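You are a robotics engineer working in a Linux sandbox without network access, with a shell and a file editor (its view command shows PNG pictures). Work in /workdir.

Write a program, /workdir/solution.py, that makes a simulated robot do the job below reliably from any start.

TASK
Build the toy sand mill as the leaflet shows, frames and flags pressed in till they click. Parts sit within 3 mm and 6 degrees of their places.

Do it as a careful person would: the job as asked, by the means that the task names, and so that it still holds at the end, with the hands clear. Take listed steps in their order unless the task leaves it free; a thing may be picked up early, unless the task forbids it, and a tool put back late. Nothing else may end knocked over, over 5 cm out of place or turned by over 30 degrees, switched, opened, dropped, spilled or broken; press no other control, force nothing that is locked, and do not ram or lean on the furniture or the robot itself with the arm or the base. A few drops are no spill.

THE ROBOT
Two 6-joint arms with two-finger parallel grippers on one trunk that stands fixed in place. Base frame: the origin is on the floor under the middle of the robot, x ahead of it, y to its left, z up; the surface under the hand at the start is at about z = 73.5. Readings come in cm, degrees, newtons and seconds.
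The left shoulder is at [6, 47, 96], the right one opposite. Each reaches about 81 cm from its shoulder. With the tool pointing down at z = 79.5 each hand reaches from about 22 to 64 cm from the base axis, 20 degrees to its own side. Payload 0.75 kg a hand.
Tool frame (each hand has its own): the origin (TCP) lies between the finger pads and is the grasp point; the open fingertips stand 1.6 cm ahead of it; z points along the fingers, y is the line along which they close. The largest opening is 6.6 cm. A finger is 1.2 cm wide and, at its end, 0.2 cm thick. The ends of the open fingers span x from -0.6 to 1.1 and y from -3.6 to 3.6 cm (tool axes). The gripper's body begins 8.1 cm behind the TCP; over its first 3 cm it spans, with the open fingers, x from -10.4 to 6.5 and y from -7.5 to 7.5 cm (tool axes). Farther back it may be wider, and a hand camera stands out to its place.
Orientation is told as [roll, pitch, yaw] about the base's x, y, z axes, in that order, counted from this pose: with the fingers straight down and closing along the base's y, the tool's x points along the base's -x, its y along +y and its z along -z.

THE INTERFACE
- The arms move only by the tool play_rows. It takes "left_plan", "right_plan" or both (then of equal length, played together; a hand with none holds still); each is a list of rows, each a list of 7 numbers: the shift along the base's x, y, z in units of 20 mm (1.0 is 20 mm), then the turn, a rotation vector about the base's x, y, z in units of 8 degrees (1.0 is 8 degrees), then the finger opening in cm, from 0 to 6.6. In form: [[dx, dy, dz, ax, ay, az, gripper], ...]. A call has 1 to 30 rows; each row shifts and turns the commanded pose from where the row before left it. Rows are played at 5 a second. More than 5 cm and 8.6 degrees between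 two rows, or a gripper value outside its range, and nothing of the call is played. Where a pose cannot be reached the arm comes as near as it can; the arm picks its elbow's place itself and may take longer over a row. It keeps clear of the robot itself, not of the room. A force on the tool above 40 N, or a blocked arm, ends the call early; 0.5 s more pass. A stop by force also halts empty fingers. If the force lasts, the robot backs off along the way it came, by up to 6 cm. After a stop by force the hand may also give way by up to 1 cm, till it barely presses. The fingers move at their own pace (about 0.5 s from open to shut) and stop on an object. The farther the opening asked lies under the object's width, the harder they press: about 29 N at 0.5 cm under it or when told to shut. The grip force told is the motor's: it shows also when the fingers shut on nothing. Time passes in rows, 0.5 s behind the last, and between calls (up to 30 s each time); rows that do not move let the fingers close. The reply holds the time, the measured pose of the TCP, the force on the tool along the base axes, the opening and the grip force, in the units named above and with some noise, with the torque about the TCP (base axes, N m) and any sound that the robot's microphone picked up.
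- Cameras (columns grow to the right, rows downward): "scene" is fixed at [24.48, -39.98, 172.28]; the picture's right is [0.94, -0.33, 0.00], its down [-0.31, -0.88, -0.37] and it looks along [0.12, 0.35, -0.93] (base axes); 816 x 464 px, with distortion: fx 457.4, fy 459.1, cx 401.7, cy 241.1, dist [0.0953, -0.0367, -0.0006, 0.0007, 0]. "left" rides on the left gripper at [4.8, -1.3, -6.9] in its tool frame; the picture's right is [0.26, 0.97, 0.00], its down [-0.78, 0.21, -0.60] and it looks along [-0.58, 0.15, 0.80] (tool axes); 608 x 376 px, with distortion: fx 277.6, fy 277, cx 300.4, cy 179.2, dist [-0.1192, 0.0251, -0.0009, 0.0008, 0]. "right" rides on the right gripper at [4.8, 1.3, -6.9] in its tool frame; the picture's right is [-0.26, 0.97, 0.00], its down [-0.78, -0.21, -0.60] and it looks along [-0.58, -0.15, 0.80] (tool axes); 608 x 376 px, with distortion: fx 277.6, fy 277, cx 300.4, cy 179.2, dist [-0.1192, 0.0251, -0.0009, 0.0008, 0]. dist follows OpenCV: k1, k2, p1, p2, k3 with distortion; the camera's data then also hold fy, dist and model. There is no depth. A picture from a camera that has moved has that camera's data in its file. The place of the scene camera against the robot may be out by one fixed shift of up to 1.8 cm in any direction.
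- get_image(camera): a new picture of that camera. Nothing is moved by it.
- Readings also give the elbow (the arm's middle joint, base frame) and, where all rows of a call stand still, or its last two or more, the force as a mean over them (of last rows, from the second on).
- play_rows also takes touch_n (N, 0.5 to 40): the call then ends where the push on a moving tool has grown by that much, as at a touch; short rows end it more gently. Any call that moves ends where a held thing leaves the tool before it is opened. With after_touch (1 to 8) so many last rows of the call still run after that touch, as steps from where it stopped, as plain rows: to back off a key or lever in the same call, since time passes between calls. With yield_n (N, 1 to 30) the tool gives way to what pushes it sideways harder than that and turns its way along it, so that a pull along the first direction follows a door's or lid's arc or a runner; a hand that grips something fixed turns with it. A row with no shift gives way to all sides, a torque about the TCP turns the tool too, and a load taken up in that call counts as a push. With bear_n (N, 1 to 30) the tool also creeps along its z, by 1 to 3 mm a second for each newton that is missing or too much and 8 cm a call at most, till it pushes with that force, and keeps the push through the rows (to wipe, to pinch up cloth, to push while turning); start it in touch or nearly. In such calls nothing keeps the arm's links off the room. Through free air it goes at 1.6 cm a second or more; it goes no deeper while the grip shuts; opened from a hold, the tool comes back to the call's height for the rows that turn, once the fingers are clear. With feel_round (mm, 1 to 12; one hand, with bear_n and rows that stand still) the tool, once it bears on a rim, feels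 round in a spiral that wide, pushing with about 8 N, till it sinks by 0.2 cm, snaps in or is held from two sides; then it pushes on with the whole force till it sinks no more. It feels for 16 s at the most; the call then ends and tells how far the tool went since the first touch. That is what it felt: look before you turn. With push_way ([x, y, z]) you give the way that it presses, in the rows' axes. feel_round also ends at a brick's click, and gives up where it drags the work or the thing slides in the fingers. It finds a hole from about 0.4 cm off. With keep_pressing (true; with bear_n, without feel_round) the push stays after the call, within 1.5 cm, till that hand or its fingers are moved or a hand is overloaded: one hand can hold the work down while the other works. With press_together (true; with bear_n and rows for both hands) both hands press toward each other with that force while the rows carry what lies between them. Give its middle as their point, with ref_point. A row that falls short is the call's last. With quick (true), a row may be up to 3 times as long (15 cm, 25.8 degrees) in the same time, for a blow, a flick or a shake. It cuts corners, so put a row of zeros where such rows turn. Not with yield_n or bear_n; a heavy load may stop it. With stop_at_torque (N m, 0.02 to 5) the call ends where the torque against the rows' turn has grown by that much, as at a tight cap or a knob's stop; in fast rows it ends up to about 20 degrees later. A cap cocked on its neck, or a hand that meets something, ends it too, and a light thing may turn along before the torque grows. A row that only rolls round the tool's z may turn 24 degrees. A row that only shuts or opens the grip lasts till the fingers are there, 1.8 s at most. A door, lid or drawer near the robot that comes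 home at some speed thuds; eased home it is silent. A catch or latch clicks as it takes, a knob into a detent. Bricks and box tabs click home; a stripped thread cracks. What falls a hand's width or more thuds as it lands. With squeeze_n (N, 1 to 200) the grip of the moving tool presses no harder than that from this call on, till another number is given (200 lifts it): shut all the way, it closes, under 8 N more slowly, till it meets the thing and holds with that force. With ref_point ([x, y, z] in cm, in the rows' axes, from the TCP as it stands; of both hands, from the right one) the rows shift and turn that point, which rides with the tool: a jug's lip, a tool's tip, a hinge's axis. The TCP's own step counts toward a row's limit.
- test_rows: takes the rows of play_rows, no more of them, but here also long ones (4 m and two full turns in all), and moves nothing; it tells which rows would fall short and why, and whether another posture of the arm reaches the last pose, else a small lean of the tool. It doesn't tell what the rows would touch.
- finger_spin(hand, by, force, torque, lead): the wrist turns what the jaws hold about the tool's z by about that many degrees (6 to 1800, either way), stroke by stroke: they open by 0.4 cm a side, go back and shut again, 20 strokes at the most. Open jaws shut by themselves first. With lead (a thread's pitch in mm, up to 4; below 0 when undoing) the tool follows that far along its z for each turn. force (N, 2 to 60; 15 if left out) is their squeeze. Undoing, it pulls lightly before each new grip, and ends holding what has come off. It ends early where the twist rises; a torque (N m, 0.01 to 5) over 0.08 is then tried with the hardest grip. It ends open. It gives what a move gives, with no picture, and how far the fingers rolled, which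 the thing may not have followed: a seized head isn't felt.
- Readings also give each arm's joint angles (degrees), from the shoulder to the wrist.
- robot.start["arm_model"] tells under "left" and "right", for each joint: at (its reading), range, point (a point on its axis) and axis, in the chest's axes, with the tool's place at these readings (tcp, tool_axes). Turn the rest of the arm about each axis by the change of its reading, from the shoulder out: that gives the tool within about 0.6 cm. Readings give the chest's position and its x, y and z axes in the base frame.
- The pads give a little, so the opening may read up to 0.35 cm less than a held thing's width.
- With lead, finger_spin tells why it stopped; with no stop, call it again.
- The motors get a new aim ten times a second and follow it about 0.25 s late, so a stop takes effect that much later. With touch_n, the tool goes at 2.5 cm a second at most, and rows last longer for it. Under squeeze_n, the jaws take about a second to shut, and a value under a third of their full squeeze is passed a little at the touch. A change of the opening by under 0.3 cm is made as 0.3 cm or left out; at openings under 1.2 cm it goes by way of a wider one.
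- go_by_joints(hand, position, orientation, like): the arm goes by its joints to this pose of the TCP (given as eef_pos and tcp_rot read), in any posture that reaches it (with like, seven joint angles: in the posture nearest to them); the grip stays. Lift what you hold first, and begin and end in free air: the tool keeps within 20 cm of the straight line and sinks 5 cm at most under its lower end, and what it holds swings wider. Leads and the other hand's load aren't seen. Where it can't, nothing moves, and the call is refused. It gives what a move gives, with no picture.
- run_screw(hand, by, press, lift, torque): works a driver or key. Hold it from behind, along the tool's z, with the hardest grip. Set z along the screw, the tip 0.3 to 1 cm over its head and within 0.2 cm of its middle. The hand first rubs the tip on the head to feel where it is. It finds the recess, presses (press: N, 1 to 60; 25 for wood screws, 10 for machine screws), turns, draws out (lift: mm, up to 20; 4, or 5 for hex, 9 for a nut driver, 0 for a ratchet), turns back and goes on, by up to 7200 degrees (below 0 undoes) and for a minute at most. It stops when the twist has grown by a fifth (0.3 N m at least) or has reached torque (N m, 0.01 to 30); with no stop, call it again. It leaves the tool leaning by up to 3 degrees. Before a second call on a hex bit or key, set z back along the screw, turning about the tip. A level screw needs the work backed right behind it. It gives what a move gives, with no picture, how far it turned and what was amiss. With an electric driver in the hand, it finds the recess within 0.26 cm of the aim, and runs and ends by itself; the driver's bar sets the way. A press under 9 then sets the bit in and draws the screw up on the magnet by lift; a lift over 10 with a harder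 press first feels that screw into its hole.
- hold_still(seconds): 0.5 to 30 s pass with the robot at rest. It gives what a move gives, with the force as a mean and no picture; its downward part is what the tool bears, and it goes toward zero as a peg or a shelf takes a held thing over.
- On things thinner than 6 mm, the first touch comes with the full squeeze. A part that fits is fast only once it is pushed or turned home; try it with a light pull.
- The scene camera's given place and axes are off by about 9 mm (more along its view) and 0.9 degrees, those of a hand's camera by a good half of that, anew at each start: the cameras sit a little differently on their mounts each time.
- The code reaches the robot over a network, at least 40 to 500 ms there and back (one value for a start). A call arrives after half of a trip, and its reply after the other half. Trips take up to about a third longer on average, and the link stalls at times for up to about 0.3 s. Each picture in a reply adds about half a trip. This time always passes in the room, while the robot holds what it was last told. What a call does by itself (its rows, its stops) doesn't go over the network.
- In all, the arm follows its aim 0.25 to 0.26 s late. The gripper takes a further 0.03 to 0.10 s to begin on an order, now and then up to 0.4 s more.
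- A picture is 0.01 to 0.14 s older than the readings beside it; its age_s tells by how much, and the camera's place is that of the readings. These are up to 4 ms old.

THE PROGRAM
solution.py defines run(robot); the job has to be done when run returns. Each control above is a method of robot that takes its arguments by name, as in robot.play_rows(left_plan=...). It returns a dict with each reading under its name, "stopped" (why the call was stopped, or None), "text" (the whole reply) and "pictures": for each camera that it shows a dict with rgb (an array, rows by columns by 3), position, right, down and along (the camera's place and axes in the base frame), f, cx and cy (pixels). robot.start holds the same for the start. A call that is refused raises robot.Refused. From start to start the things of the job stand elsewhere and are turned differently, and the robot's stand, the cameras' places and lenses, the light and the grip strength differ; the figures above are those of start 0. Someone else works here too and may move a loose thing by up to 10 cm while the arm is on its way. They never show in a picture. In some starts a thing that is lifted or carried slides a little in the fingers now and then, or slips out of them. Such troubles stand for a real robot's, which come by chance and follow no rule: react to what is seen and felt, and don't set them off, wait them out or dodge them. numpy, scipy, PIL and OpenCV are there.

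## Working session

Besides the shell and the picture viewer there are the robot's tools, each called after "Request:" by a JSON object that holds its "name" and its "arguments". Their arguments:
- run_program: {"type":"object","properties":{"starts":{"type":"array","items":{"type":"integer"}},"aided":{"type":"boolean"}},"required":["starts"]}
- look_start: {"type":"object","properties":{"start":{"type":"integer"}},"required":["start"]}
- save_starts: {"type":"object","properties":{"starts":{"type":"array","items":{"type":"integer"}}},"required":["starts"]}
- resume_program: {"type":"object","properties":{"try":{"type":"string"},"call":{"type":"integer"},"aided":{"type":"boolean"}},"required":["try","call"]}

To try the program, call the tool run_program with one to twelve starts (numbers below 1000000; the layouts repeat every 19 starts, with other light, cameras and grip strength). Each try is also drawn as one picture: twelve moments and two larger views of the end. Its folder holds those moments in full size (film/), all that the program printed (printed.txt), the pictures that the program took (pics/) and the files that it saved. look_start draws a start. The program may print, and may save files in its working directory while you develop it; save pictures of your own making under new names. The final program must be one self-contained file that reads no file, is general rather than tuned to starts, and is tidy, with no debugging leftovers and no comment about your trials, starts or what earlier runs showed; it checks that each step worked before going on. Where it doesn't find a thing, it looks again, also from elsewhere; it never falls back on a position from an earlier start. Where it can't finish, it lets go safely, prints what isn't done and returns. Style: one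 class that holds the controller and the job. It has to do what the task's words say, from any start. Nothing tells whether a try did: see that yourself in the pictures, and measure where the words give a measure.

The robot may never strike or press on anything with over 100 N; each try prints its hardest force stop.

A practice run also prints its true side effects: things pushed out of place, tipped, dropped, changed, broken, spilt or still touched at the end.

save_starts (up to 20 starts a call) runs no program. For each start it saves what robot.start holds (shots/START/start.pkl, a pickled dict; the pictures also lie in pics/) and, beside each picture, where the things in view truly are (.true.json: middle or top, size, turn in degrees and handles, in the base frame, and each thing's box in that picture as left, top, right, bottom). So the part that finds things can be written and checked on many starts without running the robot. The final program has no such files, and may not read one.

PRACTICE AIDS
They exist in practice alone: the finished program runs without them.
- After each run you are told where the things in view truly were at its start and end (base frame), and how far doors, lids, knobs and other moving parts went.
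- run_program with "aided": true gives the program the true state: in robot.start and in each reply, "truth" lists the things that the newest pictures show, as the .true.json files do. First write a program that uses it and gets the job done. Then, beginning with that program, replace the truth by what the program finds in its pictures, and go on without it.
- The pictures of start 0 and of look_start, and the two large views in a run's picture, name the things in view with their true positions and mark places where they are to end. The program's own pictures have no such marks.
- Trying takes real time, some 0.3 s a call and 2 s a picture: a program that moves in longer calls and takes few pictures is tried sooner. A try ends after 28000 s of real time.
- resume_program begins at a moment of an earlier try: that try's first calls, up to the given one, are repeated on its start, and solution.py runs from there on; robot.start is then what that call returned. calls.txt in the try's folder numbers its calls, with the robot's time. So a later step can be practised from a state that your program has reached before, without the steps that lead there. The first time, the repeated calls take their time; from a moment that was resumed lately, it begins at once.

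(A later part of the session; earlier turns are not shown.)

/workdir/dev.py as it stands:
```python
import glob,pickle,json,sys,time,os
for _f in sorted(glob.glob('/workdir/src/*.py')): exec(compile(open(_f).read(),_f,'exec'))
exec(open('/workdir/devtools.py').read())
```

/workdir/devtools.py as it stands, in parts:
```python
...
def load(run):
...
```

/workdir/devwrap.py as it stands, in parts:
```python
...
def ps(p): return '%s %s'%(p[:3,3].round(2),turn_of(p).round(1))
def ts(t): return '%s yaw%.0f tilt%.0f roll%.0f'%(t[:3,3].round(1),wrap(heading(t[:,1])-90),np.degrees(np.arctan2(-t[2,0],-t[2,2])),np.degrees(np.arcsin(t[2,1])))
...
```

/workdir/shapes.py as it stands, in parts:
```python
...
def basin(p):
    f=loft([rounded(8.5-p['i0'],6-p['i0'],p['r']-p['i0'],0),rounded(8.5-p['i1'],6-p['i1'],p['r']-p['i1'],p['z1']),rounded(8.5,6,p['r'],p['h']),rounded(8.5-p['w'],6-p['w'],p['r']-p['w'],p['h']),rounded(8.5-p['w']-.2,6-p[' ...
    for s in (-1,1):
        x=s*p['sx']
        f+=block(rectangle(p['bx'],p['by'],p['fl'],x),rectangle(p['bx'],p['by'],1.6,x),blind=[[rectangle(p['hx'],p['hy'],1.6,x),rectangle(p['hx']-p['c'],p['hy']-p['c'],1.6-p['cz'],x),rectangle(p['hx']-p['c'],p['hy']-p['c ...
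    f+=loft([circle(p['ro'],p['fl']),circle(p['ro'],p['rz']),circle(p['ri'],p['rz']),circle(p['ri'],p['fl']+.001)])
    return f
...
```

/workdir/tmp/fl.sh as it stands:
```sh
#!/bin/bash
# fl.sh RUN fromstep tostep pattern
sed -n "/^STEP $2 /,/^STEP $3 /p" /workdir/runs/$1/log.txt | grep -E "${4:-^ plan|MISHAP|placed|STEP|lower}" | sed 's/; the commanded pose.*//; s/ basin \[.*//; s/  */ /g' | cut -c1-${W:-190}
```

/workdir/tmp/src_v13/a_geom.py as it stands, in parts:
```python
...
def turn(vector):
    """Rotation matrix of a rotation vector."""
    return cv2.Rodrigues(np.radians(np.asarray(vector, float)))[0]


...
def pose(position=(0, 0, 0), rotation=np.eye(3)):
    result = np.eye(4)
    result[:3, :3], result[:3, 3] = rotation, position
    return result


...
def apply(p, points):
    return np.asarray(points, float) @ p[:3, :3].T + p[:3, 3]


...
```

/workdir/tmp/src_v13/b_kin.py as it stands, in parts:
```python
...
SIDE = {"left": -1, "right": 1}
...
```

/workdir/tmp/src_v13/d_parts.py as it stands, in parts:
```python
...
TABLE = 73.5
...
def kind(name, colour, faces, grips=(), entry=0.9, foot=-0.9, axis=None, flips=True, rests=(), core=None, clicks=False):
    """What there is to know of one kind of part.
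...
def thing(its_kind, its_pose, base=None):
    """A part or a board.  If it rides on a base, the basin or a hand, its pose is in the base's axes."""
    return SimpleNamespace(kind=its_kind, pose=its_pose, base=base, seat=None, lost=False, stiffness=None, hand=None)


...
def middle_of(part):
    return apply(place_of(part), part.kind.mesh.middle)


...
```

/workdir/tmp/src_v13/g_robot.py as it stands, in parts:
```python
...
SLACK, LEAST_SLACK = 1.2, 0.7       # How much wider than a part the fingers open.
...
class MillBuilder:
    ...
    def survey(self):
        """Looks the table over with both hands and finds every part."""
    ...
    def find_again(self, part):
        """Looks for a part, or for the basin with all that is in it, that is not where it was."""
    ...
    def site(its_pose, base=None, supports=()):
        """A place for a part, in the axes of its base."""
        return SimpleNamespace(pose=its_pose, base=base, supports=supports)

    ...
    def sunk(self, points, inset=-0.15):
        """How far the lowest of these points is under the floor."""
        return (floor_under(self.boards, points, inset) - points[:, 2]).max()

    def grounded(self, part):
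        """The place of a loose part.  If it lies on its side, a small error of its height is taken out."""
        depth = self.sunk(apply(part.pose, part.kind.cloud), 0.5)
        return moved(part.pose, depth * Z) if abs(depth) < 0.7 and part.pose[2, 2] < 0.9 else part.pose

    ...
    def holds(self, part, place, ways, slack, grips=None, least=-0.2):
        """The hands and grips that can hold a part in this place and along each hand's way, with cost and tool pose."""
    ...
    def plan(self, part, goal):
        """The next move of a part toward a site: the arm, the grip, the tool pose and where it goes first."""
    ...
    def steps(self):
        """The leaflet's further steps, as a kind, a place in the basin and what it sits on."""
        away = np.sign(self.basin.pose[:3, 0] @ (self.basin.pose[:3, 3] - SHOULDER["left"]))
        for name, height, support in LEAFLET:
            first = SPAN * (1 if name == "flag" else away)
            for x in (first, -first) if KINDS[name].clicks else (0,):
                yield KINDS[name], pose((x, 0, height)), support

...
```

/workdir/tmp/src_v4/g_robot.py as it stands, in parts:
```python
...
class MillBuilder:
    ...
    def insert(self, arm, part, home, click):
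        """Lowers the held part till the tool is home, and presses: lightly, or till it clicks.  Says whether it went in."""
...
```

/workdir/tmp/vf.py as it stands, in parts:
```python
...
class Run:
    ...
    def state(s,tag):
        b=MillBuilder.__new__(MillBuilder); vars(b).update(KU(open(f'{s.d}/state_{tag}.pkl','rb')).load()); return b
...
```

View /workdir/tmp/m1.png

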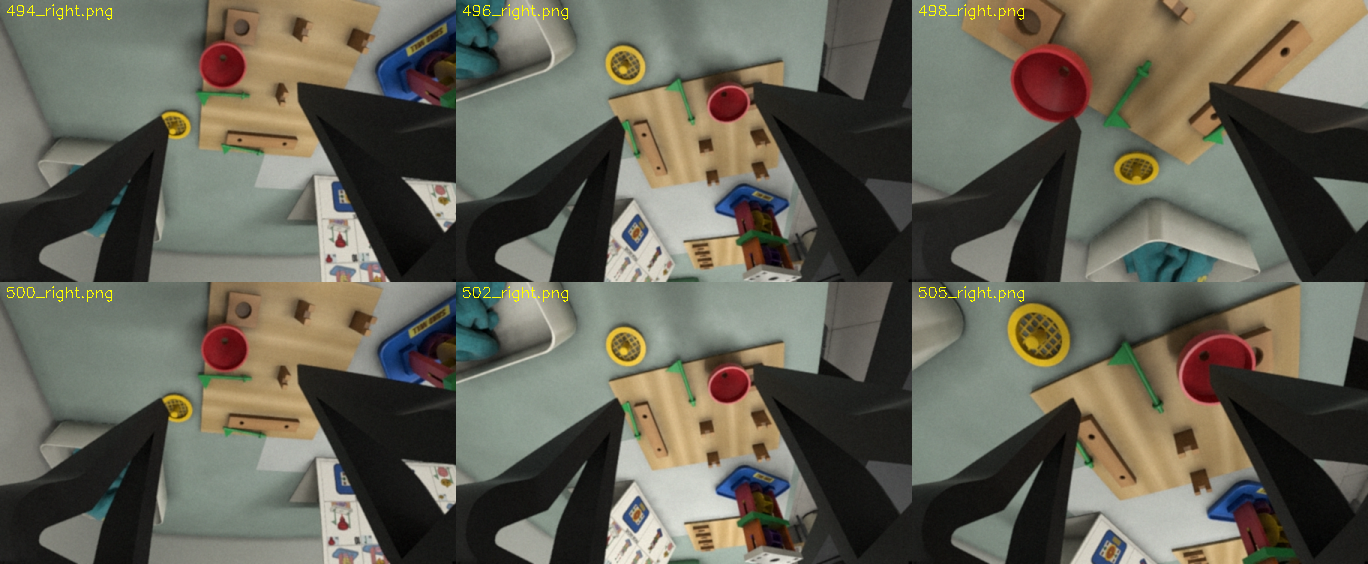

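View /workdir/tmp/m2.png

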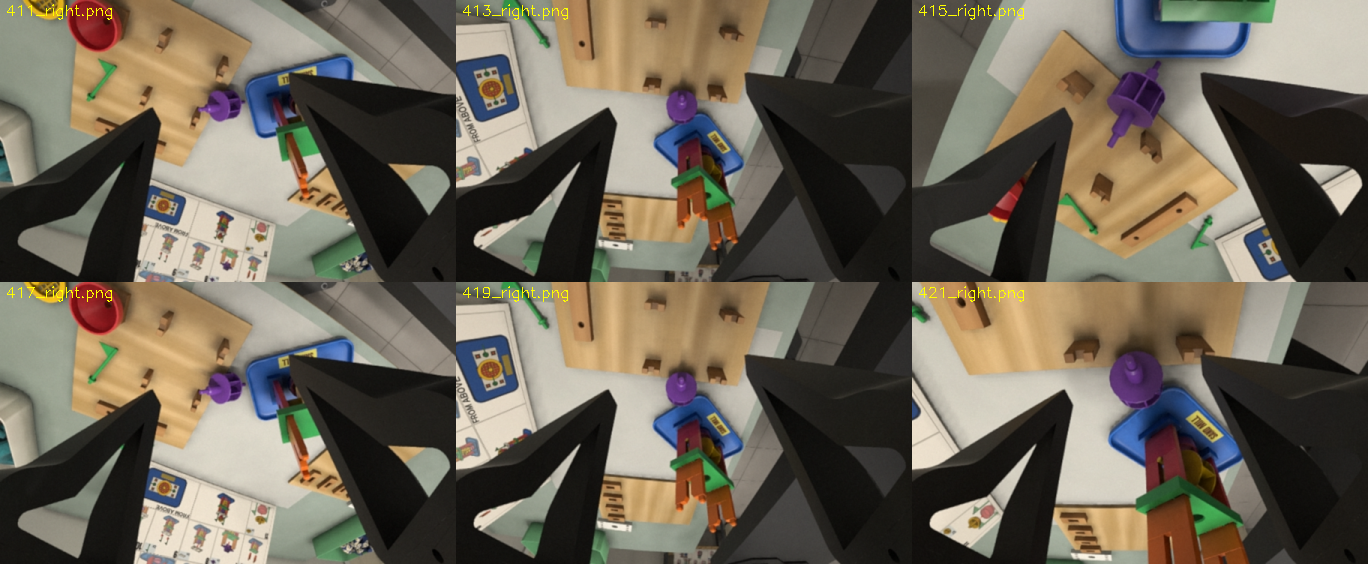

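```bash
cd /workdir; cmp solution.py tmp/final_v13.py && echo same; ls -d runs/0*_start* | while read d; do n=${d##*start}; if [ $((n%19)) = 11 -o $((n%19)) = 15 ] && [ -f $d/state_step9.pkl ]; then echo -n "$d($((n%19))) "; fi; done; echo; cat src/b_kin.py src/cc_hand.py
```

```text
same
runs/014_start15(15) runs/019_start11(11) runs/020_start11(11) runs/023_start34(15) runs/024_start30(11) runs/028_start125(11) runs/035_start220(11) runs/035_start224(15) 
# -------------------------------------------------------------------------------------- arms

SIDE = {"left": -1, "right": 1}
OTHER = {"left": "right", "right": "left"}
SHOULDER = {hand: np.array([6.0, -47.0 * side, 96.0]) for hand, side in SIDE.items()}
UPPER_ARM, FOREARM, HAND = np.array([5.955, 0.0, 30.0]), 30.0, 19.975
# The joint angles that are planned with, and those that may be asked for at all.
JOINT_LOW, JOINT_HIGH = np.array([[-168.0, -55, 24, -168, 9, -168], [168, 68, 153, 168, 121, 168]])
JOINT_RANGE = np.array([[-174.0, -100, 17, -174, -100, -174], [174, 69.6, 175, 174, 125, 174]])
DOWN = np.diag([-1.0, 1.0, -1.0])
BULK = (0, 0, -HAND), (0, -6.3, -9.3), (0, 6.3, -9.3), (5.4, 0, -7.7), (-9.2, 0, -11.8)     # A hand's outmost points.


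def chain(hand, q):
    """Tool pose at these joint angles, with a point on each joint's axis and the axes."""
    point, rotation = SHOULDER[hand], np.eye(3)
    points, axes = [], []
    roll = SIDE[hand] * Z
    links = (0 * Z, UPPER_ARM, FOREARM * Z, 0 * Z, 0 * Z, HAND * Z)
    for value, axis, link in zip(q, (roll, Y, Y, roll, Y, roll), links):
        points.append(point)
        axes.append(rotation @ axis)
        rotation = rotation @ turn(axis * value)
        point = point + rotation @ link
    return pose(point, rotation), np.array(points), np.array(axes)


def forward(hand, q):
    return chain(hand, q)[0]


def jacobian(hand, q, point):
    """Shift of a point that rides with the tool, and the tool's turn, per degree of each joint."""
    _, points, axes = chain(hand, q)
    return np.vstack([np.radians(np.cross(axes, point - points)).T, axes.T])


def inverse(hand, tool):
    """Joint angles for a tool pose, elbow up and wrist bent down.  If it is too far off, the arm points at it."""
    wrist = tool[:3, 3] - HAND * tool[:3, 2] - SHOULDER[hand]
    upper, crank = norm(UPPER_ARM), angle(UPPER_ARM, Z)
    span = min(max(norm(wrist), 5), upper + FOREARM - 1e-6)
    lift = np.degrees(np.arccos((upper ** 2 + span ** 2 - FOREARM ** 2) / (2 * upper * span)))
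    bend = np.degrees(np.arccos((span ** 2 - upper ** 2 - FOREARM ** 2) / (2 * upper * FOREARM)))
    waist, shoulder, elbow = heading(wrist), angle(wrist, Z) - lift - crank, bend + crank
    rest = (turn(Z * waist) @ turn(Y * (shoulder + elbow))).T @ tool[:3, :3]
    side = SIDE[hand]
    return np.array([side * waist, shoulder, elbow, side * heading(rest[:, 2]), angle(rest[:, 2], Z),
                     side * heading([-rest[2, 0], rest[2, 1]])])


def overstretched(q):
    return q[2] < JOINT_RANGE[0, 2]


def attitude(yaw, tilt=0.0):
    """The tool pointing down, then leaning so that its fingers point to the heading `yaw`."""
    return turn(Z * yaw) @ turn(-Y * tilt) @ DOWN


def off_the_body(tool):
    """How much farther from the robot's own body a hand is than it has to be."""
    x, y, _ = apply(tool, BULK).T
    return min(np.hypot(x, y).min() - 20, x.min() - 14.5)


def posture(hand, tool):
    """Joint angles for a tool pose if the arm can take it with some room to spare, else None."""
    q = inverse(hand, tool)
    return q if (JOINT_LOW < q).all() and (q < JOINT_HIGH).all() and off_the_body(tool) > 0 else None


def strain(q):
    """How awkward a posture is: a stretched or folded elbow, a straight wrist, much roll, a joint near its end."""
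    if q is None:
        return np.inf
    near_the_end = max(5 - min((q - JOINT_LOW).min(), (JOINT_HIGH - q).min()), 0)
    return ((max(50 - q[2], 0) / 12) ** 2 + (max(q[2] - 136, 0) / 6) ** 2 + (max(35 - q[4], 0) / 14) ** 2
            + (q[3] / 110) ** 2 + (q[5] / 140) ** 4 + 0.6 * near_the_end)


def raised(hand, tool, height):
    """The tool pose swung up about the shoulder by about that height, which keeps it in reach."""
    wrist = tool[:3, 3] - HAND * tool[:3, 2] - SHOULDER[hand]
    return moved(tool, turn(unit(np.cross(wrist, Z)) * np.degrees(height / norm(wrist))) @ wrist - wrist)


def lag(q, way):
    """How far the soft joints stay from their command, by weight and by friction, after a move of this way."""
    upper, lower, roll, bend = np.sin(np.radians([q[1] + angle(UPPER_ARM, Z), q[1] + q[2], q[3], q[4]]))
    sag = np.array([0, 0.85 * upper + 0.67 * lower, 0.62 * lower, -0.34 * lower * roll * bend, 0, 0])
    friction = np.array([0.13, 0.14 + 0.46 * (upper + lower), 0.4, 0.17, 0.15, 0.12])
    return sag - friction * np.tanh(way / 0.1)


def joint_path(hand, stops, step):
    """Joint angles through these stops, so close that the tool goes about `step` from one to the next."""
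    path = []
    for a, b in zip(stops, stops[1:]):
        poses = [forward(hand, q) for q in np.linspace(a, b, 5)]
        shift, rotation = sum(norm(offset(*pair).reshape(2, 3), axis=1) for pair in zip(poses, poses[1:]))
        path += list(np.linspace(a, b, int(max(shift / step, rotation / 7.5)) + 2)[1:])
    return path


# ------------------------------------------------------------------------------------- hands

FINGERTIP, WIDEST = 1.6, 6.6


def finger_ring(back, side, width):
    """Cross-section of a finger, this far back from its tip."""
    low, high = max(-0.17 - 0.353 * back, -2.1), min(0.83 + 0.196 * back, 2.0)
    inner, half = width / 2 + min(0.095 * back, 0.5), min(0.15 + 0.35 * back, 2.8) / 2
    return rectangle((high - low) / 2, half, FINGERTIP - back, (low + high) / 2, side * (inner + half))


@lru_cache(maxsize=None)
def fingertips(width):
    return np.vstack([finger_ring(0, side, width) for side in (-1, 1)])


@lru_cache(maxsize=None)
def finger_mesh(width, backs):
    return mesh([face for side in (-1, 1) for face in loft([finger_ring(back, side, width) for back in backs])])


@lru_cache(maxsize=None)
def hand_balls(hand, width):
    """Balls that fill the hand, in the tool's axes: rows of x, y, z, radius and the room it needs."""
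    balls = [(5.4, 1.45 * SIDE[hand], -7.7, 1.5), (-4, 0, -13, 1.6), (0, 0, -13, 3.3), (0, 0, -17, 3.3)]
    balls += [(x, y, -9.3, 1.3) for x in (-1.8, 0, 1.8) for y in np.linspace(-6.3, 6.3, 7)]
    balls += [(x, y, z, radius) for x, z, radius in ((-9.2, -11.4, 1.9), (-7, -13, 1.6)) for y in (-1, 1)]
    for side in (-1, 1):
        for back in (0.08, 0.35, 0.7, 1.1, 1.6, 2.2, 2.9, 3.7, 4.7, 5.9, 7.2, 8.5):
            ring = finger_ring(back, side, width)
            low, high, middle = ring.min(0), ring.max(0), ring.mean(0)
            radius = (high[1] - low[1]) / 2
            balls += [(x, *middle[1:], radius) for x in np.linspace(low[0] + radius, high[0] - radius, 3)]
    balls = np.array(balls)
    return np.c_[balls, 0.2 + 0.05 * np.hypot(balls[:, 0], FINGERTIP - balls[:, 2])]


def arm_balls(hand, q, width, load=None):
    """The same in the base frame, with the forearm and with points of a held part."""
    tool, joints, _ = chain(hand, q)
    balls = hand_balls(hand, round(width, 1))
    if load is not None:
        balls = np.vstack([balls, np.c_[load, np.full((len(load), 2), 0.2)]])
    forearm = np.c_[np.linspace(joints[3], joints[2], 6), np.full(6, 3.5), np.full(6, 1.2)]
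    return np.vstack([np.c_[apply(tool, balls[:, :3]), balls[:, 3:]], forearm])


def gap_between(a, b):
    return (cdist(a[:, :3], b[:, :3]) - a[:, 3:4] - b[:, 3]).min()
```

```bash
cd /workdir && cat > tmp/why.py <<'EOF'
import sys; sys.path.insert(0,'tmp')
from vf import *
cv2.setNumThreads(1)
def goal_of(b,k):
    its_kind,seat,support=list(b.steps())[k]
    sup=[e for e in b.things if e.kind.name==support and e.seat is not None]
    return its_kind,b.site(seat,b.basin,sup)
def tell(b,part,goal):
    place,ways=b.grounded(part),dict.fromkeys(SIDE,[2.5*Z])
    for sl,le in ((SLACK,-0.2),(LEAST_SLACK,-0.4),(LEAST_SLACK,-1.0)):
        h=b.holds(part,place,ways,sl,least=le)
        print('  ',sl,le,len(h),[(k[0][0],ts(v.tool),round(v.cost,1)) for k,v in sorted(h.items(),key=lambda kv:kv[1].cost)[:2]])
    t=time.time()
    try:
        o=b.plan(part,goal); print('  plan',ts(o[2]),o[1].width,'direct' if o[3] is goal else ps(o[3].pose),round(time.time()-t,1))
    except RuntimeError as e: print('  X',round(time.time()-t,1))
if __name__=='__main__':
    for n in ('028_start125','035_start220'):
        b=Run(n).state('step9'); K,goal=goal_of(b,9); b.bad_poses=[]
        for t in b.things:
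            if t.kind.name in('funnel','sieve','wheel board'): print(t.kind.name,ps(t.pose))
        for part in [t for t in b.things if t.kind is K]:
            print(n,'flag',middle_of(part),ps(part.pose)); tell(b,part,goal)
    b=Run('035_start224').state('step7'); K,goal=goal_of(b,7); b.bad_poses=[]; print('basin',ps(b.basin.pose))
    part=next(t for t in b.things if t.kind is K)
    for tilt in (28,35,40,44):
        part.pose=pose((39.3,-15.7,77),turn(-83*Z)@turn(-tilt*Y)); print('wheel',tilt,b.sunk(apply(part.pose,K.cloud),0)); tell(b,part,goal)
EOF
python tmp/why.py 2>&1 | cut -c1-230; for n in 028_start125 035_start220 024_start30; do W=170 tmp/fl.sh $n 9 11 'plan|MISHAP'; done
```

```text
wheel board [ 44.08 -22.29  73.5 ] [0.  0.  0.1]
funnel [ 39.8  -31.29  75.35] [0.  0.3 2.8]
sieve [ 53.14 -38.44  74.2 ] [ 0.  -0.1  0.6]
028_start125 flag [ 46.66 -30.51  74.82] [ 45.42 -27.3   75.04] [93.8  4.1  3.8]
   1.2 -0.2 36 [('r', '[ 45.5 -28.   76. ] yaw95 tilt-26 roll-0', np.float64(2.1)), ('r', '[ 45.5 -28.6  76.3] yaw-85 tilt26 roll-0', np.float64(2.9))]
   0.7 -0.4 52 [('r', '[ 45.5 -28.3  76.2] yaw95 tilt-11 roll-0', np.float64(2.9)), ('r', '[ 45.5 -28.   76. ] yaw95 tilt-26 roll-0', np.float64(3.0))]
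   0.7 -1.0 65 [('r', '[ 45.5 -28.3  76.2] yaw95 tilt-11 roll-0', np.float64(2.9)), ('r', '[ 45.5 -28.   76. ] yaw95 tilt-26 roll-0', np.float64(3.0))]
  plan [ 45.9 -30.   75.7] yaw-84 tilt-45 roll-15 0.6 [10.   4.2  2.1] [  0.   0. 180.] 2.2
028_start125 flag [ 57.75 -25.63  74.85] [ 57.17 -22.24  75.09] [94.1 -5.2 -4.8]
   1.2 -0.2 10 [('r', '[ 57.1 -23.3  76.4] yaw84 tilt-11 roll0', np.float64(3.9)), ('r', '[ 57.3 -24.   76.4] yaw85 tilt19 roll15', np.float64(4.0))]
   0.7 -0.4 29 [('r', '[ 57.  -23.6  76.5] yaw84 tilt4 roll0', np.float64(2.6)), ('r', '[ 57.  -24.2  76.4] yaw-96 tilt-4 roll-0', np.float64(3.1))]
   0.7 -1.0 50 [('r', '[ 57.  -23.6  76.5] yaw84 tilt4 roll0', np.float64(2.6)), ('r', '[ 57.  -24.2  76.4] yaw-96 tilt-4 roll-0', np.float64(3.1))]
  plan [ 57.1 -23.3  76.4] yaw84 tilt-11 roll0 0.6 [ 42.24 -19.67  75.03] [  42.6 -102.8  -99.3] 13.7
wheel board [ 44.14 -22.36  73.5 ] [0. 0. 0.]
funnel [ 39.88 -31.26  75.36] [ 0.7  0.  -2.3]
sieve [ 53.19 -38.49  74.16] [-0.4  0.1  0.6]
035_start220 flag [ 46.72 -30.48  74.81] [ 45.5  -27.26  75.02] [93.7  3.9  3.7]
   1.2 -0.2 37 [('r', '[ 45.6 -28.   76.1] yaw95 tilt-26 roll0', np.float64(2.1)), ('r', '[ 45.6 -28.5  76.3] yaw-85 tilt26 roll-0', np.float64(2.9))]
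   0.7 -0.4 53 [('r', '[ 45.6 -28.3  76.2] yaw95 tilt-11 roll0', np.float64(2.9)), ('r', '[ 45.6 -28.   76.1] yaw95 tilt-26 roll0', np.float64(3.0))]
   0.7 -1.0 67 [('r', '[ 45.6 -28.3  76.2] yaw95 tilt-11 roll0', np.float64(2.9)), ('r', '[ 45.6 -28.   76.1] yaw95 tilt-26 roll0', np.float64(3.0))]
  plan [ 45.9 -30.   75.7] yaw-84 tilt-45 roll-15 0.6 [10.   4.2  2.1] [  0.   0. 180.] 2.1
035_start220 flag [ 57.89 -25.57  74.73] [ 57.36 -22.17  74.91] [93.1 -5.9 -5.5]
   1.2 -0.2 10 [('r', '[ 57.2 -23.5  76.4] yaw83 tilt3 roll0', np.float64(3.9)), ('r', '[ 57.5 -23.9  76.3] yaw84 tilt18 roll15', np.float64(4.1))]
   0.7 -0.4 32 [('r', '[ 57.2 -23.5  76.4] yaw83 tilt3 roll0', np.float64(2.6)), ('r', '[ 57.1 -23.9  76.4] yaw83 tilt18 roll0', np.float64(2.9))]
   0.7 -1.0 55 [('r', '[ 57.2 -23.5  76.4] yaw83 tilt3 roll0', np.float64(2.6)), ('r', '[ 57.1 -23.9  76.4] yaw83 tilt18 roll0', np.float64(2.9))]
  plan [ 57.1 -23.9  76.4] yaw83 tilt18 roll0 0.6 [ 28.3  -39.33  74.13] [86.8 35.9 34.7] 8.2
basin [34.74 -4.02 73.49] [ -0.2   0.3 -45.4]
wheel 28 -0.8525162452583714
   1.2 -0.2 1 [('r', '[ 37.1 -15.2  78.5] yaw-173 tilt-45 roll28', np.float64(7.4))]
   0.7 -0.4 1 [('r', '[ 37.1 -15.2  78.5] yaw-173 tilt-45 roll28', np.float64(7.8))]
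   0.7 -1.0 1 [('r', '[ 37.1 -15.2  78.5] yaw-173 tilt-45 roll28', np.float64(7.8))]
  plan [ 37.1 -15.2  78.5] yaw-173 tilt-45 roll28 2.6 direct 0.1
wheel 35 0.035628541451842466
   1.2 -0.2 1 [('r', '[ 37.1 -15.1  77.9] yaw7 tilt60 roll-35', np.float64(23.2))]
   0.7 -0.4 1 [('r', '[ 37.1 -15.1  77.9] yaw7 tilt60 roll-35', np.float64(21.8))]
   0.7 -1.0 1 [('r', '[ 37.1 -15.1  77.9] yaw7 tilt60 roll-35', np.float64(21.8))]
  plan [ 37.1 -15.1  77.9] yaw7 tilt60 roll-35 2.6 direct 2.1
wheel 40 0.0030711621158445723
   1.2 -0.2 1 [('r', '[ 37.  -15.   78.1] yaw7 tilt60 roll-40', np.float64(26.8))]
   0.7 -0.4 1 [('r', '[ 37.  -15.   78.1] yaw7 tilt60 roll-40', np.float64(27.1))]
   0.7 -1.0 1 [('r', '[ 37.  -15.   78.1] yaw7 tilt60 roll-40', np.float64(27.1))]
  plan [ 37.  -15.   78.1] yaw7 tilt60 roll-40 2.6 direct 2.1
wheel 44 0.11686592062262946
   1.2 -0.2 0 []
   0.7 -0.4 0 []
   0.7 -1.0 0 []
  X 0.1
 plan [468 t649 cpu160] flag [ 46.66 -30.51 74.82] right [ 45.9 -30. 75.7] yaw-84 tilt-45 roll-15 w 0.6 via [10. 4.2 2.1] [ 0. 0. 180.]
 plan [501 t703 cpu164] flag [ 53.08 -17.77 79.08] right [ 52.4 -17.9 83.4] yaw0 tilt30 roll1 w 0.2 direct
 plan [541 t753 cpu200] flag [ 57.75 -25.63 74.85] right [ 57.1 -23.3 76.4] yaw84 tilt-11 roll0 w 0.6 via [ 36.25 -15.33 75.03] [86.8 35.9 34.7]
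 plan [565 t817 cpu207] flag [ 39.27 -16.94 75.04] right [ 38.2 -17.2 75.7] yaw-45 tilt-43 roll0 w 0.6 via [10. 4.2 2.1] [ 0. 0. 180.]
 plan [597 t862 cpu210] flag [ 52.94 -17.96 79.09] right [ 52.2 -18. 83.4] yaw-1 tilt30 roll1 w 0.2 direct
 plan [599 t867 cpu212] flag [ 52.98 -18.01 79. ] right [ 52.3 -17.9 83.3] yaw-9 tilt30 roll-0 w 0.2 direct
 plan [486 t887 cpu118] flag [ 46.72 -30.48 74.81] right [ 45.9 -30. 75.7] yaw-84 tilt-45 roll-15 w 0.6 via [10. 4.2 2.1] [ 0. 0. 180.]
 plan [521 t956 cpu123] flag [ 53.25 -17.92 79.06] right [ 52.8 -17.9 83.4] yaw-2 tilt20 roll0 w 0.2 direct
 plan [558 t1019 cpu140] flag [ 57.89 -25.57 74.73] right [ 57.2 -23.5 76.4] yaw83 tilt3 roll0 w 0.6 via [ 42.42 -19.67 75.03] [ 42.6 -102.8 -99.3]
 plan [580 t1076 cpu143] flag [ 39.41 -17.9 75.13] right [ 40.5 -17.6 75.8] yaw135 tilt-43 roll-0 w 0.6 via [10. 4.2 2.1] [ 0. 0. 180.]
 plan [611 t1130 cpu146] flag [ 53.19 -18.14 79.01] right [ 52.5 -18.2 83.3] yaw4 tilt30 roll-0 w 0.2 direct
 plan [392 t587 cpu138] flag [ 46.79 -30.65 74.71] right [ 45.8 -32.8 75.4] yaw-86 tilt-49 roll15 w 0.6 via [10. 4.2 2.1] [ 0. 0. 180.]
 plan [487 t702 cpu145] flag [ 53.47 -18.02 78.95] right [ 52.9 -18. 83.3] yaw-3 tilt21 roll0 w 0.2 direct
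 plan [539 t769 cpu175] flag [ 58.02 -25.53 74.83] right [ 57.3 -23.4 76.4] yaw84 tilt-0 roll0 w 0.6 via [ 34.51 -44.67 74.13] [ 42.6 -102.8 -99.3]
 plan [562 t829 cpu179] flag [ 31.59 -43.04 74.11] right [ 32.6 -42.7 74.8] yaw135 tilt-47 roll-0 w 0.6 via [10. 4.2 2.1] [ 0. 0. 180.]
 plan [597 t880 cpu182] flag [ 53.57 -18.01 78.99] right [ 52.8 -18. 83.2] yaw1 tilt31 roll-1 w 0.2 direct
```

Request:
{"name": "save_starts", "arguments": {"starts": [238,239,243]}}

```text
shots/238: start.pkl, pics/000_scene.true.json, pics/000_right.true.json, pics/000_left.true.json
shots/239: start.pkl, pics/000_scene.true.json, pics/000_right.true.json, pics/000_left.true.json
shots/243: start.pkl, pics/000_scene.true.json, pics/000_right.true.json, pics/000_left.true.json
```

```bash
cd /workdir; ls runs/039_start239/pics | grep png | head -16 | tr '\n' ' '; cat src/f_search.py
```

```text
000_left.png 000_right.png 000_scene.png 007_left.png 009_left.png 013_left.png 015_left.png 018_left.png 020_left.png 024_right.png 026_right.png 029_right.png 031_right.png 034_right.png 036_right.png 039_left.png # ------------------------------------------------------------------------------------ search
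# Parts are looked for in a plan of the table: columns go along x, rows along y.

CELL, PLAN_LEVEL, PLAN_CORNER, PLAN_SIZE = 0.2, TABLE + 1.2, np.array([10.0, -70.0]), (360, 680)
TABLE_TOP = np.array([[18.0, -64.0], [69.0, 58.0]])     # Where a part can lie within the arms' reach.


def cells_of(view, points):
    """Where in the plan the camera sees these points."""
    rays = points - view.pose[:3, 3]
    flat = view.pose[:2, 3] + rays[:, :2] * (PLAN_LEVEL - view.pose[2, 3]) / np.minimum(rays[:, 2:], -1)
    return (flat - PLAN_CORNER) / CELL


def silhouette(view, shape, place, flatten, canvas):
    """Draws a mesh filled on the canvas; `flatten` takes its points there."""
    corners = np.round(16 * flatten(apply(place, shape.corners))).astype(np.int32)
    for face in np.flatnonzero(((apply(inv(place), view.pose[:3, 3]) - shape.anchors) * shape.normals).sum(1) > 0):
        cv2.fillPoly(canvas, [corners[shape.cuts[face]:shape.cuts[face + 1]]], 1, shift=4)
    return canvas


def cover(view, parts):
    """The pixels that these parts take."""
    canvas = np.zeros_like(view.blocked)
    for part in parts:
        if apply(inv(view.pose), middle_of(part))[2] > 3:
            silhouette(view, part.kind.mesh, place_of(part, view), lambda points: pixels_of(view, points), canvas)
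    return canvas


def evidence(view, colour, others, level, pure=False):
    """The pixels that show a colour to this level, and those in which nothing else is in the way."""
    in_the_way = [other for other in others if other.kind.colour not in ("wood", "blue")]
    hidden = np.maximum(view.blocked, cv2.dilate(cover(view, in_the_way), np.ones((5, 5))))
    if colour in ("wood", "blue"):
        hidden = np.max([hidden] + [colour_mask(view, plastic, True) for plastic in PLASTICS], 0)
    mask = soft(colour_mask(view, colour, pure) - level, 0.1)
    alike = cover(view, [other for other in others if other.kind.colour in ALIKE.get(colour, (colour,))])
    mask *= 1 - np.maximum(view.blocked, cv2.dilate(alike, np.ones((5, 5))))
    return mask, np.maximum(1 - hidden, mask)


def overlap(view, part, others):
    """How well a part's silhouette agrees with its colour in a view, and the share of it that is in sight.

    A white part that does not lie flat is in shade, and may look grey.
    """
    shape, level = cover(view, [part]), 0.5
    if part.kind.colour == "white" and shape.any():
        share, least = (60, 0.5) if abs(place_of(part, view)[2, 2]) > 0.5 else (25, 0.15)
        level = max(0.8 * float(np.percentile(colour_mask(view, "white")[shape > 0], share)), least)
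    mask, free = evidence(view, part.kind.colour, others, level)
    both, around = (shape * mask).sum(), (cv2.dilate(shape, np.ones((11, 11))) * mask).sum()
    inside = in_picture(view, pixels_of(view, apply(place_of(part, view), part.kind.cloud[::5])), 0).mean()
    return both / ((shape * free).sum() + around - both + 1), inside * (shape * free).sum() / (shape.sum() + 1)


def resting_poses(its_kind, step):
    """Ways in which a part may lie on the table at x = y = 0, each with the number of its rest."""
    for number, rest in enumerate(its_kind.rests):
        level = norm(rest) % 180 == 0
        yaws = range(0, 180 if level and its_kind.flips else 360, 360 if level and its_kind.axis is Z else step)
        for yaw in range(-24, 25, 6) if its_kind.colour == "wood" else yaws:
            rotation = turn(yaw * Z) @ turn(rest)
            yield number, pose((TABLE - (its_kind.mesh.corners @ rotation[2]).min()) * Z, rotation)


def has_hole(patch):
    contours = cv2.findContours(patch.astype(np.uint8), cv2.RETR_LIST, cv2.CHAIN_APPROX_SIMPLE)[0]
    return any(1 < cv2.contourArea(contour) * CELL ** 2 < 7 for contour in contours)


def patches(view, its_kind, others, region):
    """Patches of a kind's colour, each as the plan of the colour, the plan of what is in sight, and its cell.

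    White is common in the room, so it is tried at many levels, and only patches with a hole count.
    """
    grid = np.stack(np.meshgrid(*(np.arange(2, size, 5) for size in PLAN_SIZE)), -1) * CELL + PLAN_CORNER
    pixels = pixels_of(view, np.dstack([grid, np.full(grid.shape[:2], PLAN_LEVEL)]))
    pixels = cv2.resize(pixels.astype(np.float32), PLAN_SIZE)
    size = np.prod(np.sort(its_kind.mesh.high - its_kind.mesh.low)[1:]) / CELL ** 2
    white = its_kind.colour == "white"
    least, most = (0.4 * size, 1.8 * size) if white else (0.08 * size, 4 * size)
    for level in np.arange(0.6, 1.4, 0.13).tolist() if white else (0.5,):
        mask, free = (cv2.remap(image, pixels, None, cv2.INTER_LINEAR)
                      for image in evidence(view, its_kind.colour, others, level, True))
        _, labels, stats, middles = cv2.connectedComponentsWithStats((mask > 0.5).astype(np.uint8))
        areas = stats[:, cv2.CC_STAT_AREA]
        for label in np.flatnonzero((least < areas) & (areas < most)):
            spot = np.r_[middles[label] * CELL + PLAN_CORNER, PLAN_LEVEL]
            if (spot[:2] < region[0]).any() or (spot[:2] > region[1]).any() or angle(view.pose[:3, 3] - spot, Z) > 50:
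                continue
            if not white or has_hole(labels == label):
                yield mask, free, middles[label].round()


def guesses(view, its_kind, others, region):
    """Poses at which a part of this kind would explain a patch of its colour."""
    shape, half = its_kind.mesh, 22
    cells = max(0.68 * norm(shape.high - shape.low) / CELL / half, 1)     # Of the plan, to one of the template.
    for mask, free, cell in patches(view, its_kind, others, region):
        spot = np.r_[cell * CELL + PLAN_CORNER, PLAN_LEVEL]
        window, flags = np.c_[cells * np.eye(2), cell - 1.5 * half * cells], cv2.WARP_INVERSE_MAP | cv2.INTER_LINEAR
        colour, sight = (cv2.warpAffine(image, window, (3 * half + 1,) * 2, flags=flags) for image in (mask, free))

        def flatten(points, middle=cell):
            return 3 * ((cells_of(view, points) - middle) / cells + half) + 1

        for rest, place in resting_poses(its_kind, 12):
            centre, ray = apply(place, shape.middle), view.pose[:3, 3] - spot
            place = moved(place, spot + ray * (centre[2] + 0.7 - spot[2]) / ray[2] - centre)
            form = silhouette(view, shape, place, flatten, np.zeros((6 * half + 3,) * 2, np.float32))
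            form = cv2.resize(form, (2 * half + 1,) * 2, interpolation=cv2.INTER_AREA)
            both, seen, around = (cv2.matchTemplate(image, template, cv2.TM_CCORR) for image, template in (
                (colour, form), (sight, form), (colour, cv2.dilate(form, np.ones((7, 7))))))
            _, merit, _, where = cv2.minMaxLoc(both / (0.8 * seen + 0.2 * form.sum() + around - both))
            place = moved(place, np.r_[(np.array(where) - half / 2) * cells * CELL, 0])
            yield SimpleNamespace(merit=merit, pose=place, rest=rest, view=view)


def refine(part, views, others, reaches=(10, 6, 4, 3, 2)):
    """Fits a part that lies still to several views, as the last of them has it, and rates the fit."""
    views = [copy(view) for view in views]
    for view in views[:-1]:
        loosen(view, 0.12, 0.35)
    loosen(part, 1.0, 10)
    boards = [other for other in others if other.kind.colour == "wood"]
    fit(views, [part], reaches, 2.5 if part.kind.grips else 5.0, boards)
    agreement, in_sight = np.array([overlap(view, part, others) for view in views]).T
    part.merit = part.score * (agreement @ in_sight) / max(in_sight.sum(), 0.8)
    part.last_score = views[-1].score
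    if part.kind.name == "flag" and part.pose[2, 2] < 0.7:
        part.pose = squared(part.pose, Z)


def check_face(part, views):
    """Turns the pose of a deck over if the face in sight is not the one that it says.  Only the top has sockets."""
    tops, sockets = [], []
    for view, x in product(views, (-SPAN, SPAN)) if part.kind.name.endswith("deck") else ():
        way = unit(apply(inv(place_of(part)), view.pose[:3, 3]) - (x, 0, DECK / 2))
        disc = np.vstack([circle(radius, DECK * (way[2] > 0), x, 12) for radius in (0.15, 0.4, 0.7)])
        pixels = pixels_of(view, apply(place_of(part), disc))
        if abs(way[2]) > 0.3 and in_picture(view, pixels).all() and not sample(view.blocked, pixels).any():
            dark, light = np.percentile(sample(view.image, pixels).mean(1), (10, 85))
            tops.append(way[2] > 0)
            sockets.append(dark < 0.78 * light)
    if any(tops) != any(sockets):
        part.pose = part.pose @ pose(DECK * Z, turn(180 * X))


def fit_held(part, view):
    """The pose of a part in the fingers.  It can slide, roll, and swing about the line along which they close.

    White tells nothing in the hand's shadow, so a white part is rated by its edges alone.
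    """
    pads, finds = pose(0.7 * FINGERTIP * Z), []
    for by in (0, -18, 18, -36, 36):
        find = thing(part.kind, pads @ pose(rotation=turn(by * Y)) @ inv(pads) @ part.pose, part.base)
        loosen(find, (0.4, 0.15, 0.4), 8)
        fit([view], [find], (24, 16, 10, 6, 4, 3, 2))
        agreement = 0.7 if part.kind.colour == "white" else overlap(view, find, [])[0]
        find.merit = (0.3 + find.score + 0.7 * find.detail) * agreement - abs(by) / 500
        finds.append(find)
        if find.score > 0.7 and find.merit > 0.6:
            break
    return nearest_twin(part.kind, max(finds, key=lambda each: each.merit).pose, part.pose)


def shift_to_fit(view, parts, point, reach):
    """The shift across a view, up to about `reach` cm at a point, that lays these parts best on their colours."""
    scale = apply(inv(view.pose), point)[2] / view.focal
    return view.pose[:3, :2] @ (scale * best_shift(view, visible_edges(view, parts), 2 * (reach / abs(scale[0]) // 2)))


def line_up(view, hand):
    """Corrects the place of a view by where it shows the other hand's fingers."""
    trial, own = copy(view), OTHER[hand]
    trial.unsure = cv2.dilate(finger_pixels(view, view.tools[own], view.widths[own]), np.ones((5, 5)))
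    trial.screens, fingers = [], fingers_at(view.tools[hand], view.widths[hand], 5.5)
    trial.pose = moved(view.pose, -shift_to_fit(trial, [fingers], middle_of(fingers), 1.2))
    loosen(trial, 0.25, 0.1)
    fit([trial], [fingers], (6, 4, 3, 2), 3.0)
    if fingers.score > 0.35:
        shift, ray = (trial.pose - view.pose)[:3, 3], unit(middle_of(fingers) - view.pose[:3, 3])
        view.pose = moved(view.pose, shift - (shift @ ray) * ray)


def fit_site(views, base, group, part, other_pose):
    """Fits a base, its group and a part near it.  The last view is trusted; the pose of one before it is not.

    The base may have been pushed, and the part may have slid to the other pose, so the fit is begun in several ways.
    The round parts are centred over the basin, so for them it counts how the play adds up with the height.
    Returns the share of the group's outline that was found.
    """
    point, free = np.mean([middle_of(each) for each in (*group, part)], 0), (*views, *group, part)
    shifts, finds = [], []
    for view in views[:-1]:
        line_up(view, views[-1].arm.hand)
        shift, ray = shift_to_fit(view, group, point, 3.0), point - view.pose[:3, 3]
        base.pose = moved(base.pose, shift)
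        shifts.append(-ray * shift[2] / ray[2])
    shifts.append(shift_to_fit(views[-1], group, middle_of(part), 1.4))
    starts = [[each.pose for each in free]]
    if (misfit(part.kind, other_pose, part.pose) > (0.1, 2.5)).any():
        starts.append(starts[0][:-1] + [other_pose])
    for by, poses in product([0 * Z] + [shift for shift in shifts if norm(shift) > 0.35], starts):
        for each, start in zip(free, poses):
            each.pose = moved(start, by * (each is base))
        for view in views[:-1]:
            loosen(view, 0.4, 0.7)
        for each in group:
            if each.seat is not None:
                play = 0.08 + 0.02 * each.seat[2, 3] * (part.kind.axis is Z)
                loosen(each, (play, play, 0.04), 0.7, nearest_twin(each.kind, each.seat, each.pose))
        level = pose((*base.pose[:2, 3], TABLE), turn(heading(base.pose[:, 0]) * Z))
        loosen(base, (0.5, 0.5, 0.35), (0.6, 0.6, 4), level)
        loosen(part, 0.3, 5)
        fit(views, group + [part], (12, 7, 4, 3, 2, 1.5), 3.0)
        merit = sum(view.support * (1 + 0.7 * view.detail / max(view.score, 0.1)) for view in views)
        share = sum(each.support for each in group) / (sum(each.extent for each in group) + 1)
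        finds.append((merit, share, [each.pose for each in free]))
    _, share, results = max(finds, key=lambda find: find[0])
    for each, result in zip(free, results):
        each.pose = result
    return share


def search(views, its_kind, others, region=TABLE_TOP):
    """The best find of a part of this kind in these views, or None."""
    tried, finds = [], []
    options = [guess for view in views for guess in guesses(view, its_kind, others, region)]
    options.sort(key=lambda guess: -guess.merit)
    for guess in options:
        if guess.merit < max(0.35, options[0].merit - 0.25):
            break
        rivals = [misfit(its_kind, guess.pose, other.pose) for other in tried if other.rest == guess.rest]
        if len(rivals) > 2 or any(shift < 1.5 and rotation < 20 for shift, rotation in rivals):
            continue
        tried.append(guess)
        part = thing(its_kind, guess.pose)
        refine(part, [guess.view], others, (24, 16) * (its_kind.colour in ("wood", "blue")) + (10, 6, 4, 3, 2))
        sights = sorted(((overlap(view, part, others)[1], k) for k, view in enumerate(views) if view is not guess.view))
        more = [views[k] for in_sight, k in sights[-3:] if in_sight > 0.5]
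        if more:
            refine(part, more + [guess.view], others)
        finds.append((part, more + [guess.view]))
    for view in views:
        view.masks.clear()
    return best_spin(*max(finds, key=lambda find: likelihood(find[0])), others) if finds else None


def best_spin(find, views, others):
    """A find or, of a flag, a better one that is turned about its pole."""
    spins = range(30, 360, 30) if find.kind.name == "flag" and find.merit < 0.7 else ()
    spun = [thing(find.kind, find.pose @ pose(rotation=turn(by * Z))) for by in spins]
    for each in spun:
        refine(each, views, others)
    return max([find] + [each for each in spun if each.merit > 1.1 * find.merit], key=lambda each: each.merit)


def likelihood(find):
    """For choosing between finds: inner edges count, and so do lying low and standing upright."""
    bottom = apply(find.pose, find.kind.mesh.corners)[:, 2].min() - TABLE
    afloat, upright = np.clip(max(bottom - 2.0, -0.4 - bottom), 0, 1.5), find.pose[2, 2] > 0.9
    return find.merit * (1 + 0.7 * find.detail / max(find.score, 0.3)) * (1 + 0.1 * upright - 0.2 * afloat)


def convincing(find):
    return find is not None and find.merit > 0.33 and find.detail > 0
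```

```bash
cd /workdir && cat > tmp/rp.py <<'EOF'
import sys; sys.path.insert(0,'tmp')
from why import *
class Mock:
    Refused=Refused
    def __init__(s,run):
        s.start=pickle.load(open('shots/%s/start.pkl'%run.split('start')[1],'rb')); s.files=sorted(glob.glob('runs/%s/pics/*.png'%run))[3:]; s.k=0
    def get_image(s,camera):
        f=s.files[s.k]; s.k+=1; assert camera in f,(f,camera)
        return {'pictures':{camera:dict(json.load(open(f[:-3]+'json')),rgb=cv2.imread(f)[...,::-1].copy())}}
class Off(MillBuilder):
    def travel(s,*a): pass
    def reset_command(s,*a): pass
def surveyed(run):
    f='tmp/sv_%s.pkl'%run; b=Off(Mock(run))
    if os.path.exists(f): vars(b).update(KU(open(f,'rb')).load()); return b
    b.survey(); o=open(f,'wb'); KP(o).dump({k:v for k,v in vars(b).items() if k not in('robot','mishaps')}); o.close(); return b
def fake(b,xy,n):
    b.basin.pose=pose((*xy,TABLE),turn(-45*Z))
    for K,seat,_ in list(b.steps())[:n]:
        p=next((e for e in b.things if e.kind is K and e.seat is None),None)
        if p is None: p=thing(K,seat); b.things.append(p); print('missing',K.name)
        p.base,p.pose,p.seat=b.basin,seat,seat
if __name__=='__main__':
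    run,xy,n={'239':('039_start239',(35.7,2.2),9),'243':('039_start243',(34.1,-4.2),7)}[sys.argv[1]]
    b=surveyed(run); fake(b,xy,n); K,goal=goal_of(b,n)
    for t in b.things:
        if t.seat is None: print(t.kind.name,middle_of(t),ps(t.pose),round(getattr(t,'merit',0),2))
    part=next(t for t in b.things if t.kind is K); tell(b,part,goal)
    for back in (9,6,3):
        b.robot.k=len(b.robot.files)-back; b.find_again(part); print('again',middle_of(part),ps(part.pose),'axis',part.pose[:3,0]); tell(b,part,goal)
EOF
(python tmp/rp.py 239 > tmp/o1.txt 2>&1 & python tmp/rp.py 243 > tmp/o2.txt 2>&1; wait); sed 's/np.float64//g; s/  */ /g' tmp/o1.txt tmp/o2.txt | cut -c1-170
```

```text
basin [35.7 2.2 74.3] [35.7 2.2 73.5] [ 0. 0. -45.] 0
frame board [43.54 29.04 74.55] [43.54 29.04 73.5 ] [ 0. 0. -2.1] 0
wheel board [ 44.24 -22.18 76.05] [ 44.24 -22.18 73.5 ] [0. 0. 0.3] 0
flag [ 46.63 -30.24 74.83] [ 45.39 -27.03 75.06] [93.9 4.2 3.9] 0.81
flag [ 57.7 -25.36 74.73] [ 57.07 -21.97 74.89] [92.6 -4.4 -4.2] 0.55
funnel [ 39.94 -31.21 76.8 ] [ 39.94 -31.2 75.35] [0.4 0.1 2.5] 0.5
sieve [ 53.27 -38.34 74.72] [ 53.26 -38.34 74.17] [-0.3 0.3 2.5] 0.96
 1.2 -0.2 37 [('r', '[ 45.5 -27.8 76.1] yaw95 tilt-26 roll0', (2.1)), ('r', '[ 45.5 -28.3 76.3] yaw-85 tilt26 roll-0', (2.9))]
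 0.7 -0.4 48 [('r', '[ 45.5 -28.1 76.3] yaw95 tilt-11 roll0', (2.9)), ('r', '[ 45.5 -27.8 76.1] yaw95 tilt-26 roll0', (3.0))]
 0.7 -1.0 67 [('r', '[ 45.5 -28.1 76.3] yaw95 tilt-11 roll0', (2.9)), ('r', '[ 45.5 -27.8 76.1] yaw95 tilt-26 roll0', (3.0))]
 plan [ 45.8 -29.8 75.7] yaw-84 tilt-45 roll-15 0.6 [10. 4.2 2.1] [ 0. 0. 180.] 2.1
again [ 46.96 -30.37 74.97] [ 45.68 -27.18 75.28] [95.4 4.8 4.3] axis [0.99 0.1 0. ]
 1.2 -0.2 34 [('r', '[ 45.8 -27.9 76.2] yaw96 tilt-25 roll0', (2.0)), ('r', '[ 45.8 -28.2 76.4] yaw96 tilt-10 roll0', (2.6))]
 0.7 -0.4 58 [('r', '[ 45.8 -28.2 76.4] yaw96 tilt-10 roll0', (2.9)), ('r', '[ 45.8 -27.9 76.2] yaw96 tilt-25 roll0', (3.0))]
 0.7 -1.0 67 [('r', '[ 45.8 -28.2 76.4] yaw96 tilt-10 roll0', (2.9)), ('r', '[ 45.8 -27.9 76.2] yaw96 tilt-25 roll0', (3.0))]
 plan [ 46. -32.5 75.5] yaw-86 tilt-47 roll15 0.6 [10. 4.2 2.1] [ 0. 0. 180.] 2.3
again [ 46.95 -30.35 74.74] [ 45.74 -27.12 74.9 ] [92.7 3.7 3.5] axis [1. 0.08 0. ]
 1.2 -0.2 39 [('r', '[ 45.8 -28.1 76.2] yaw95 tilt-12 roll0', (1.9)), ('r', '[ 45.8 -27.8 76. ] yaw95 tilt-27 roll0', (2.1))]
 0.7 -0.4 56 [('r', '[ 45.8 -28.1 76.2] yaw95 tilt-12 roll0', (2.9)), ('r', '[ 45.8 -27.8 76. ] yaw95 tilt-27 roll0', (3.0))]
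 0.7 -1.0 66 [('r', '[ 45.8 -28.1 76.2] yaw95 tilt-12 roll0', (2.9)), ('r', '[ 45.8 -27.8 76. ] yaw95 tilt-27 roll0', (3.0))]
 plan [ 46.2 -29.8 75.7] yaw-85 tilt-44 roll-15 0.6 [10. 4.2 2.1] [ 0. 0. 180.] 2.1
again [ 47.11 -30.39 74.71] [ 45.91 -27.16 74.89] [93.2 3.5 3.3] axis [1. 0.08 0. ]
 1.2 -0.2 39 [('r', '[ 46. -28.2 76.2] yaw94 tilt-12 roll0', (1.9)), ('r', '[ 46. -27.9 76. ] yaw94 tilt-27 roll0', (2.1))]
 0.7 -0.4 60 [('r', '[ 46. -28.2 76.2] yaw94 tilt-12 roll0', (2.9)), ('r', '[ 46. -28.5 76.3] yaw94 tilt3 roll0', (2.9))]
 0.7 -1.0 66 [('r', '[ 46. -28.2 76.2] yaw94 tilt-12 roll0', (2.9)), ('r', '[ 46. -28.5 76.3] yaw94 tilt3 roll0', (2.9))]
 plan [ 46.1 -32.5 75.5] yaw-87 tilt-44 roll15 0.6 [10. 4.2 2.1] [ 0. 0. 180.] 2.2
basin [34.1 -4.2 74.3] [34.1 -4.2 73.5] [ 0. 0. -45.] 0
frame board [44.54 23.57 74.55] [44.54 23.57 73.5 ] [0. 0. 0.3] 0
wheel board [ 44.68 -27.4 76.05] [ 44.68 -27.4 73.5 ] [0. 0. 0.1] 0
purple wheel [ 44.68 -22.74 77.2 ] [ 44.68 -22.74 77.2 ] [ 3.4 -0.1 91. ] 0.65
white deck [54.84 40.11 74.02] [54.85 40.12 73.42] [ -0.5 -1.2 175.2] 0.51
flag [ 46.05 -35.05 74.81] [ 49.47 -35.4 75.03] [ 59.6 -88.4 -82.8] 0.78
flag [ 63.53 -25.01 73.79] [ 60.95 -22.72 73.98] [90.6 26.2 24.8] 0.69
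funnel [ 36.1 -34.58 76.81] [ 36.1 -34.56 75.36] [0.8 0. 2. ] 0.55
sieve [ 37.19 -43.99 74.73] [ 37.19 -43.99 74.18] [-0.2 0.1 0.2] 0.95
 1.2 -0.2 1 [('r', '[ 45. -22.8 79.8] yaw1 tilt-0 roll2', (0.5))]
 0.7 -0.4 1 [('r', '[ 45. -22.8 79.8] yaw1 tilt-0 roll2', (0.9))]
 0.7 -1.0 1 [('r', '[ 45. -22.8 79.8] yaw1 tilt-0 roll2', (0.9))]
 plan [ 45. -22.8 79.8] yaw1 tilt-0 roll2 2.6 direct 0.1
again [ 40.11 -15.54 76.98] [ 40.11 -15.54 76.98] [-33.8 36.2 89.8] axis [-0.08 0.71 -0.7 ]
 1.2 -0.2 0 []
 0.7 -0.4 0 []
 0.7 -1.0 0 []
 X 0.1
again [ 40.04 -15.62 76.92] [ 40.04 -15.62 76.92] [-32.8 35.7 90.5] axis [-0.09 0.72 -0.68]
 1.2 -0.2 0 []
 0.7 -0.4 0 []
 0.7 -1.0 0 []
 X 0.1
again [ 40.01 -15.56 77.04] [ 40.01 -15.56 77.04] [-34.7 36.9 89.2] axis [-0.08 0.7 -0.71]
 1.2 -0.2 0 []
 0.7 -0.4 0 []
 0.7 -1.0 0 []
 X 0.1
```

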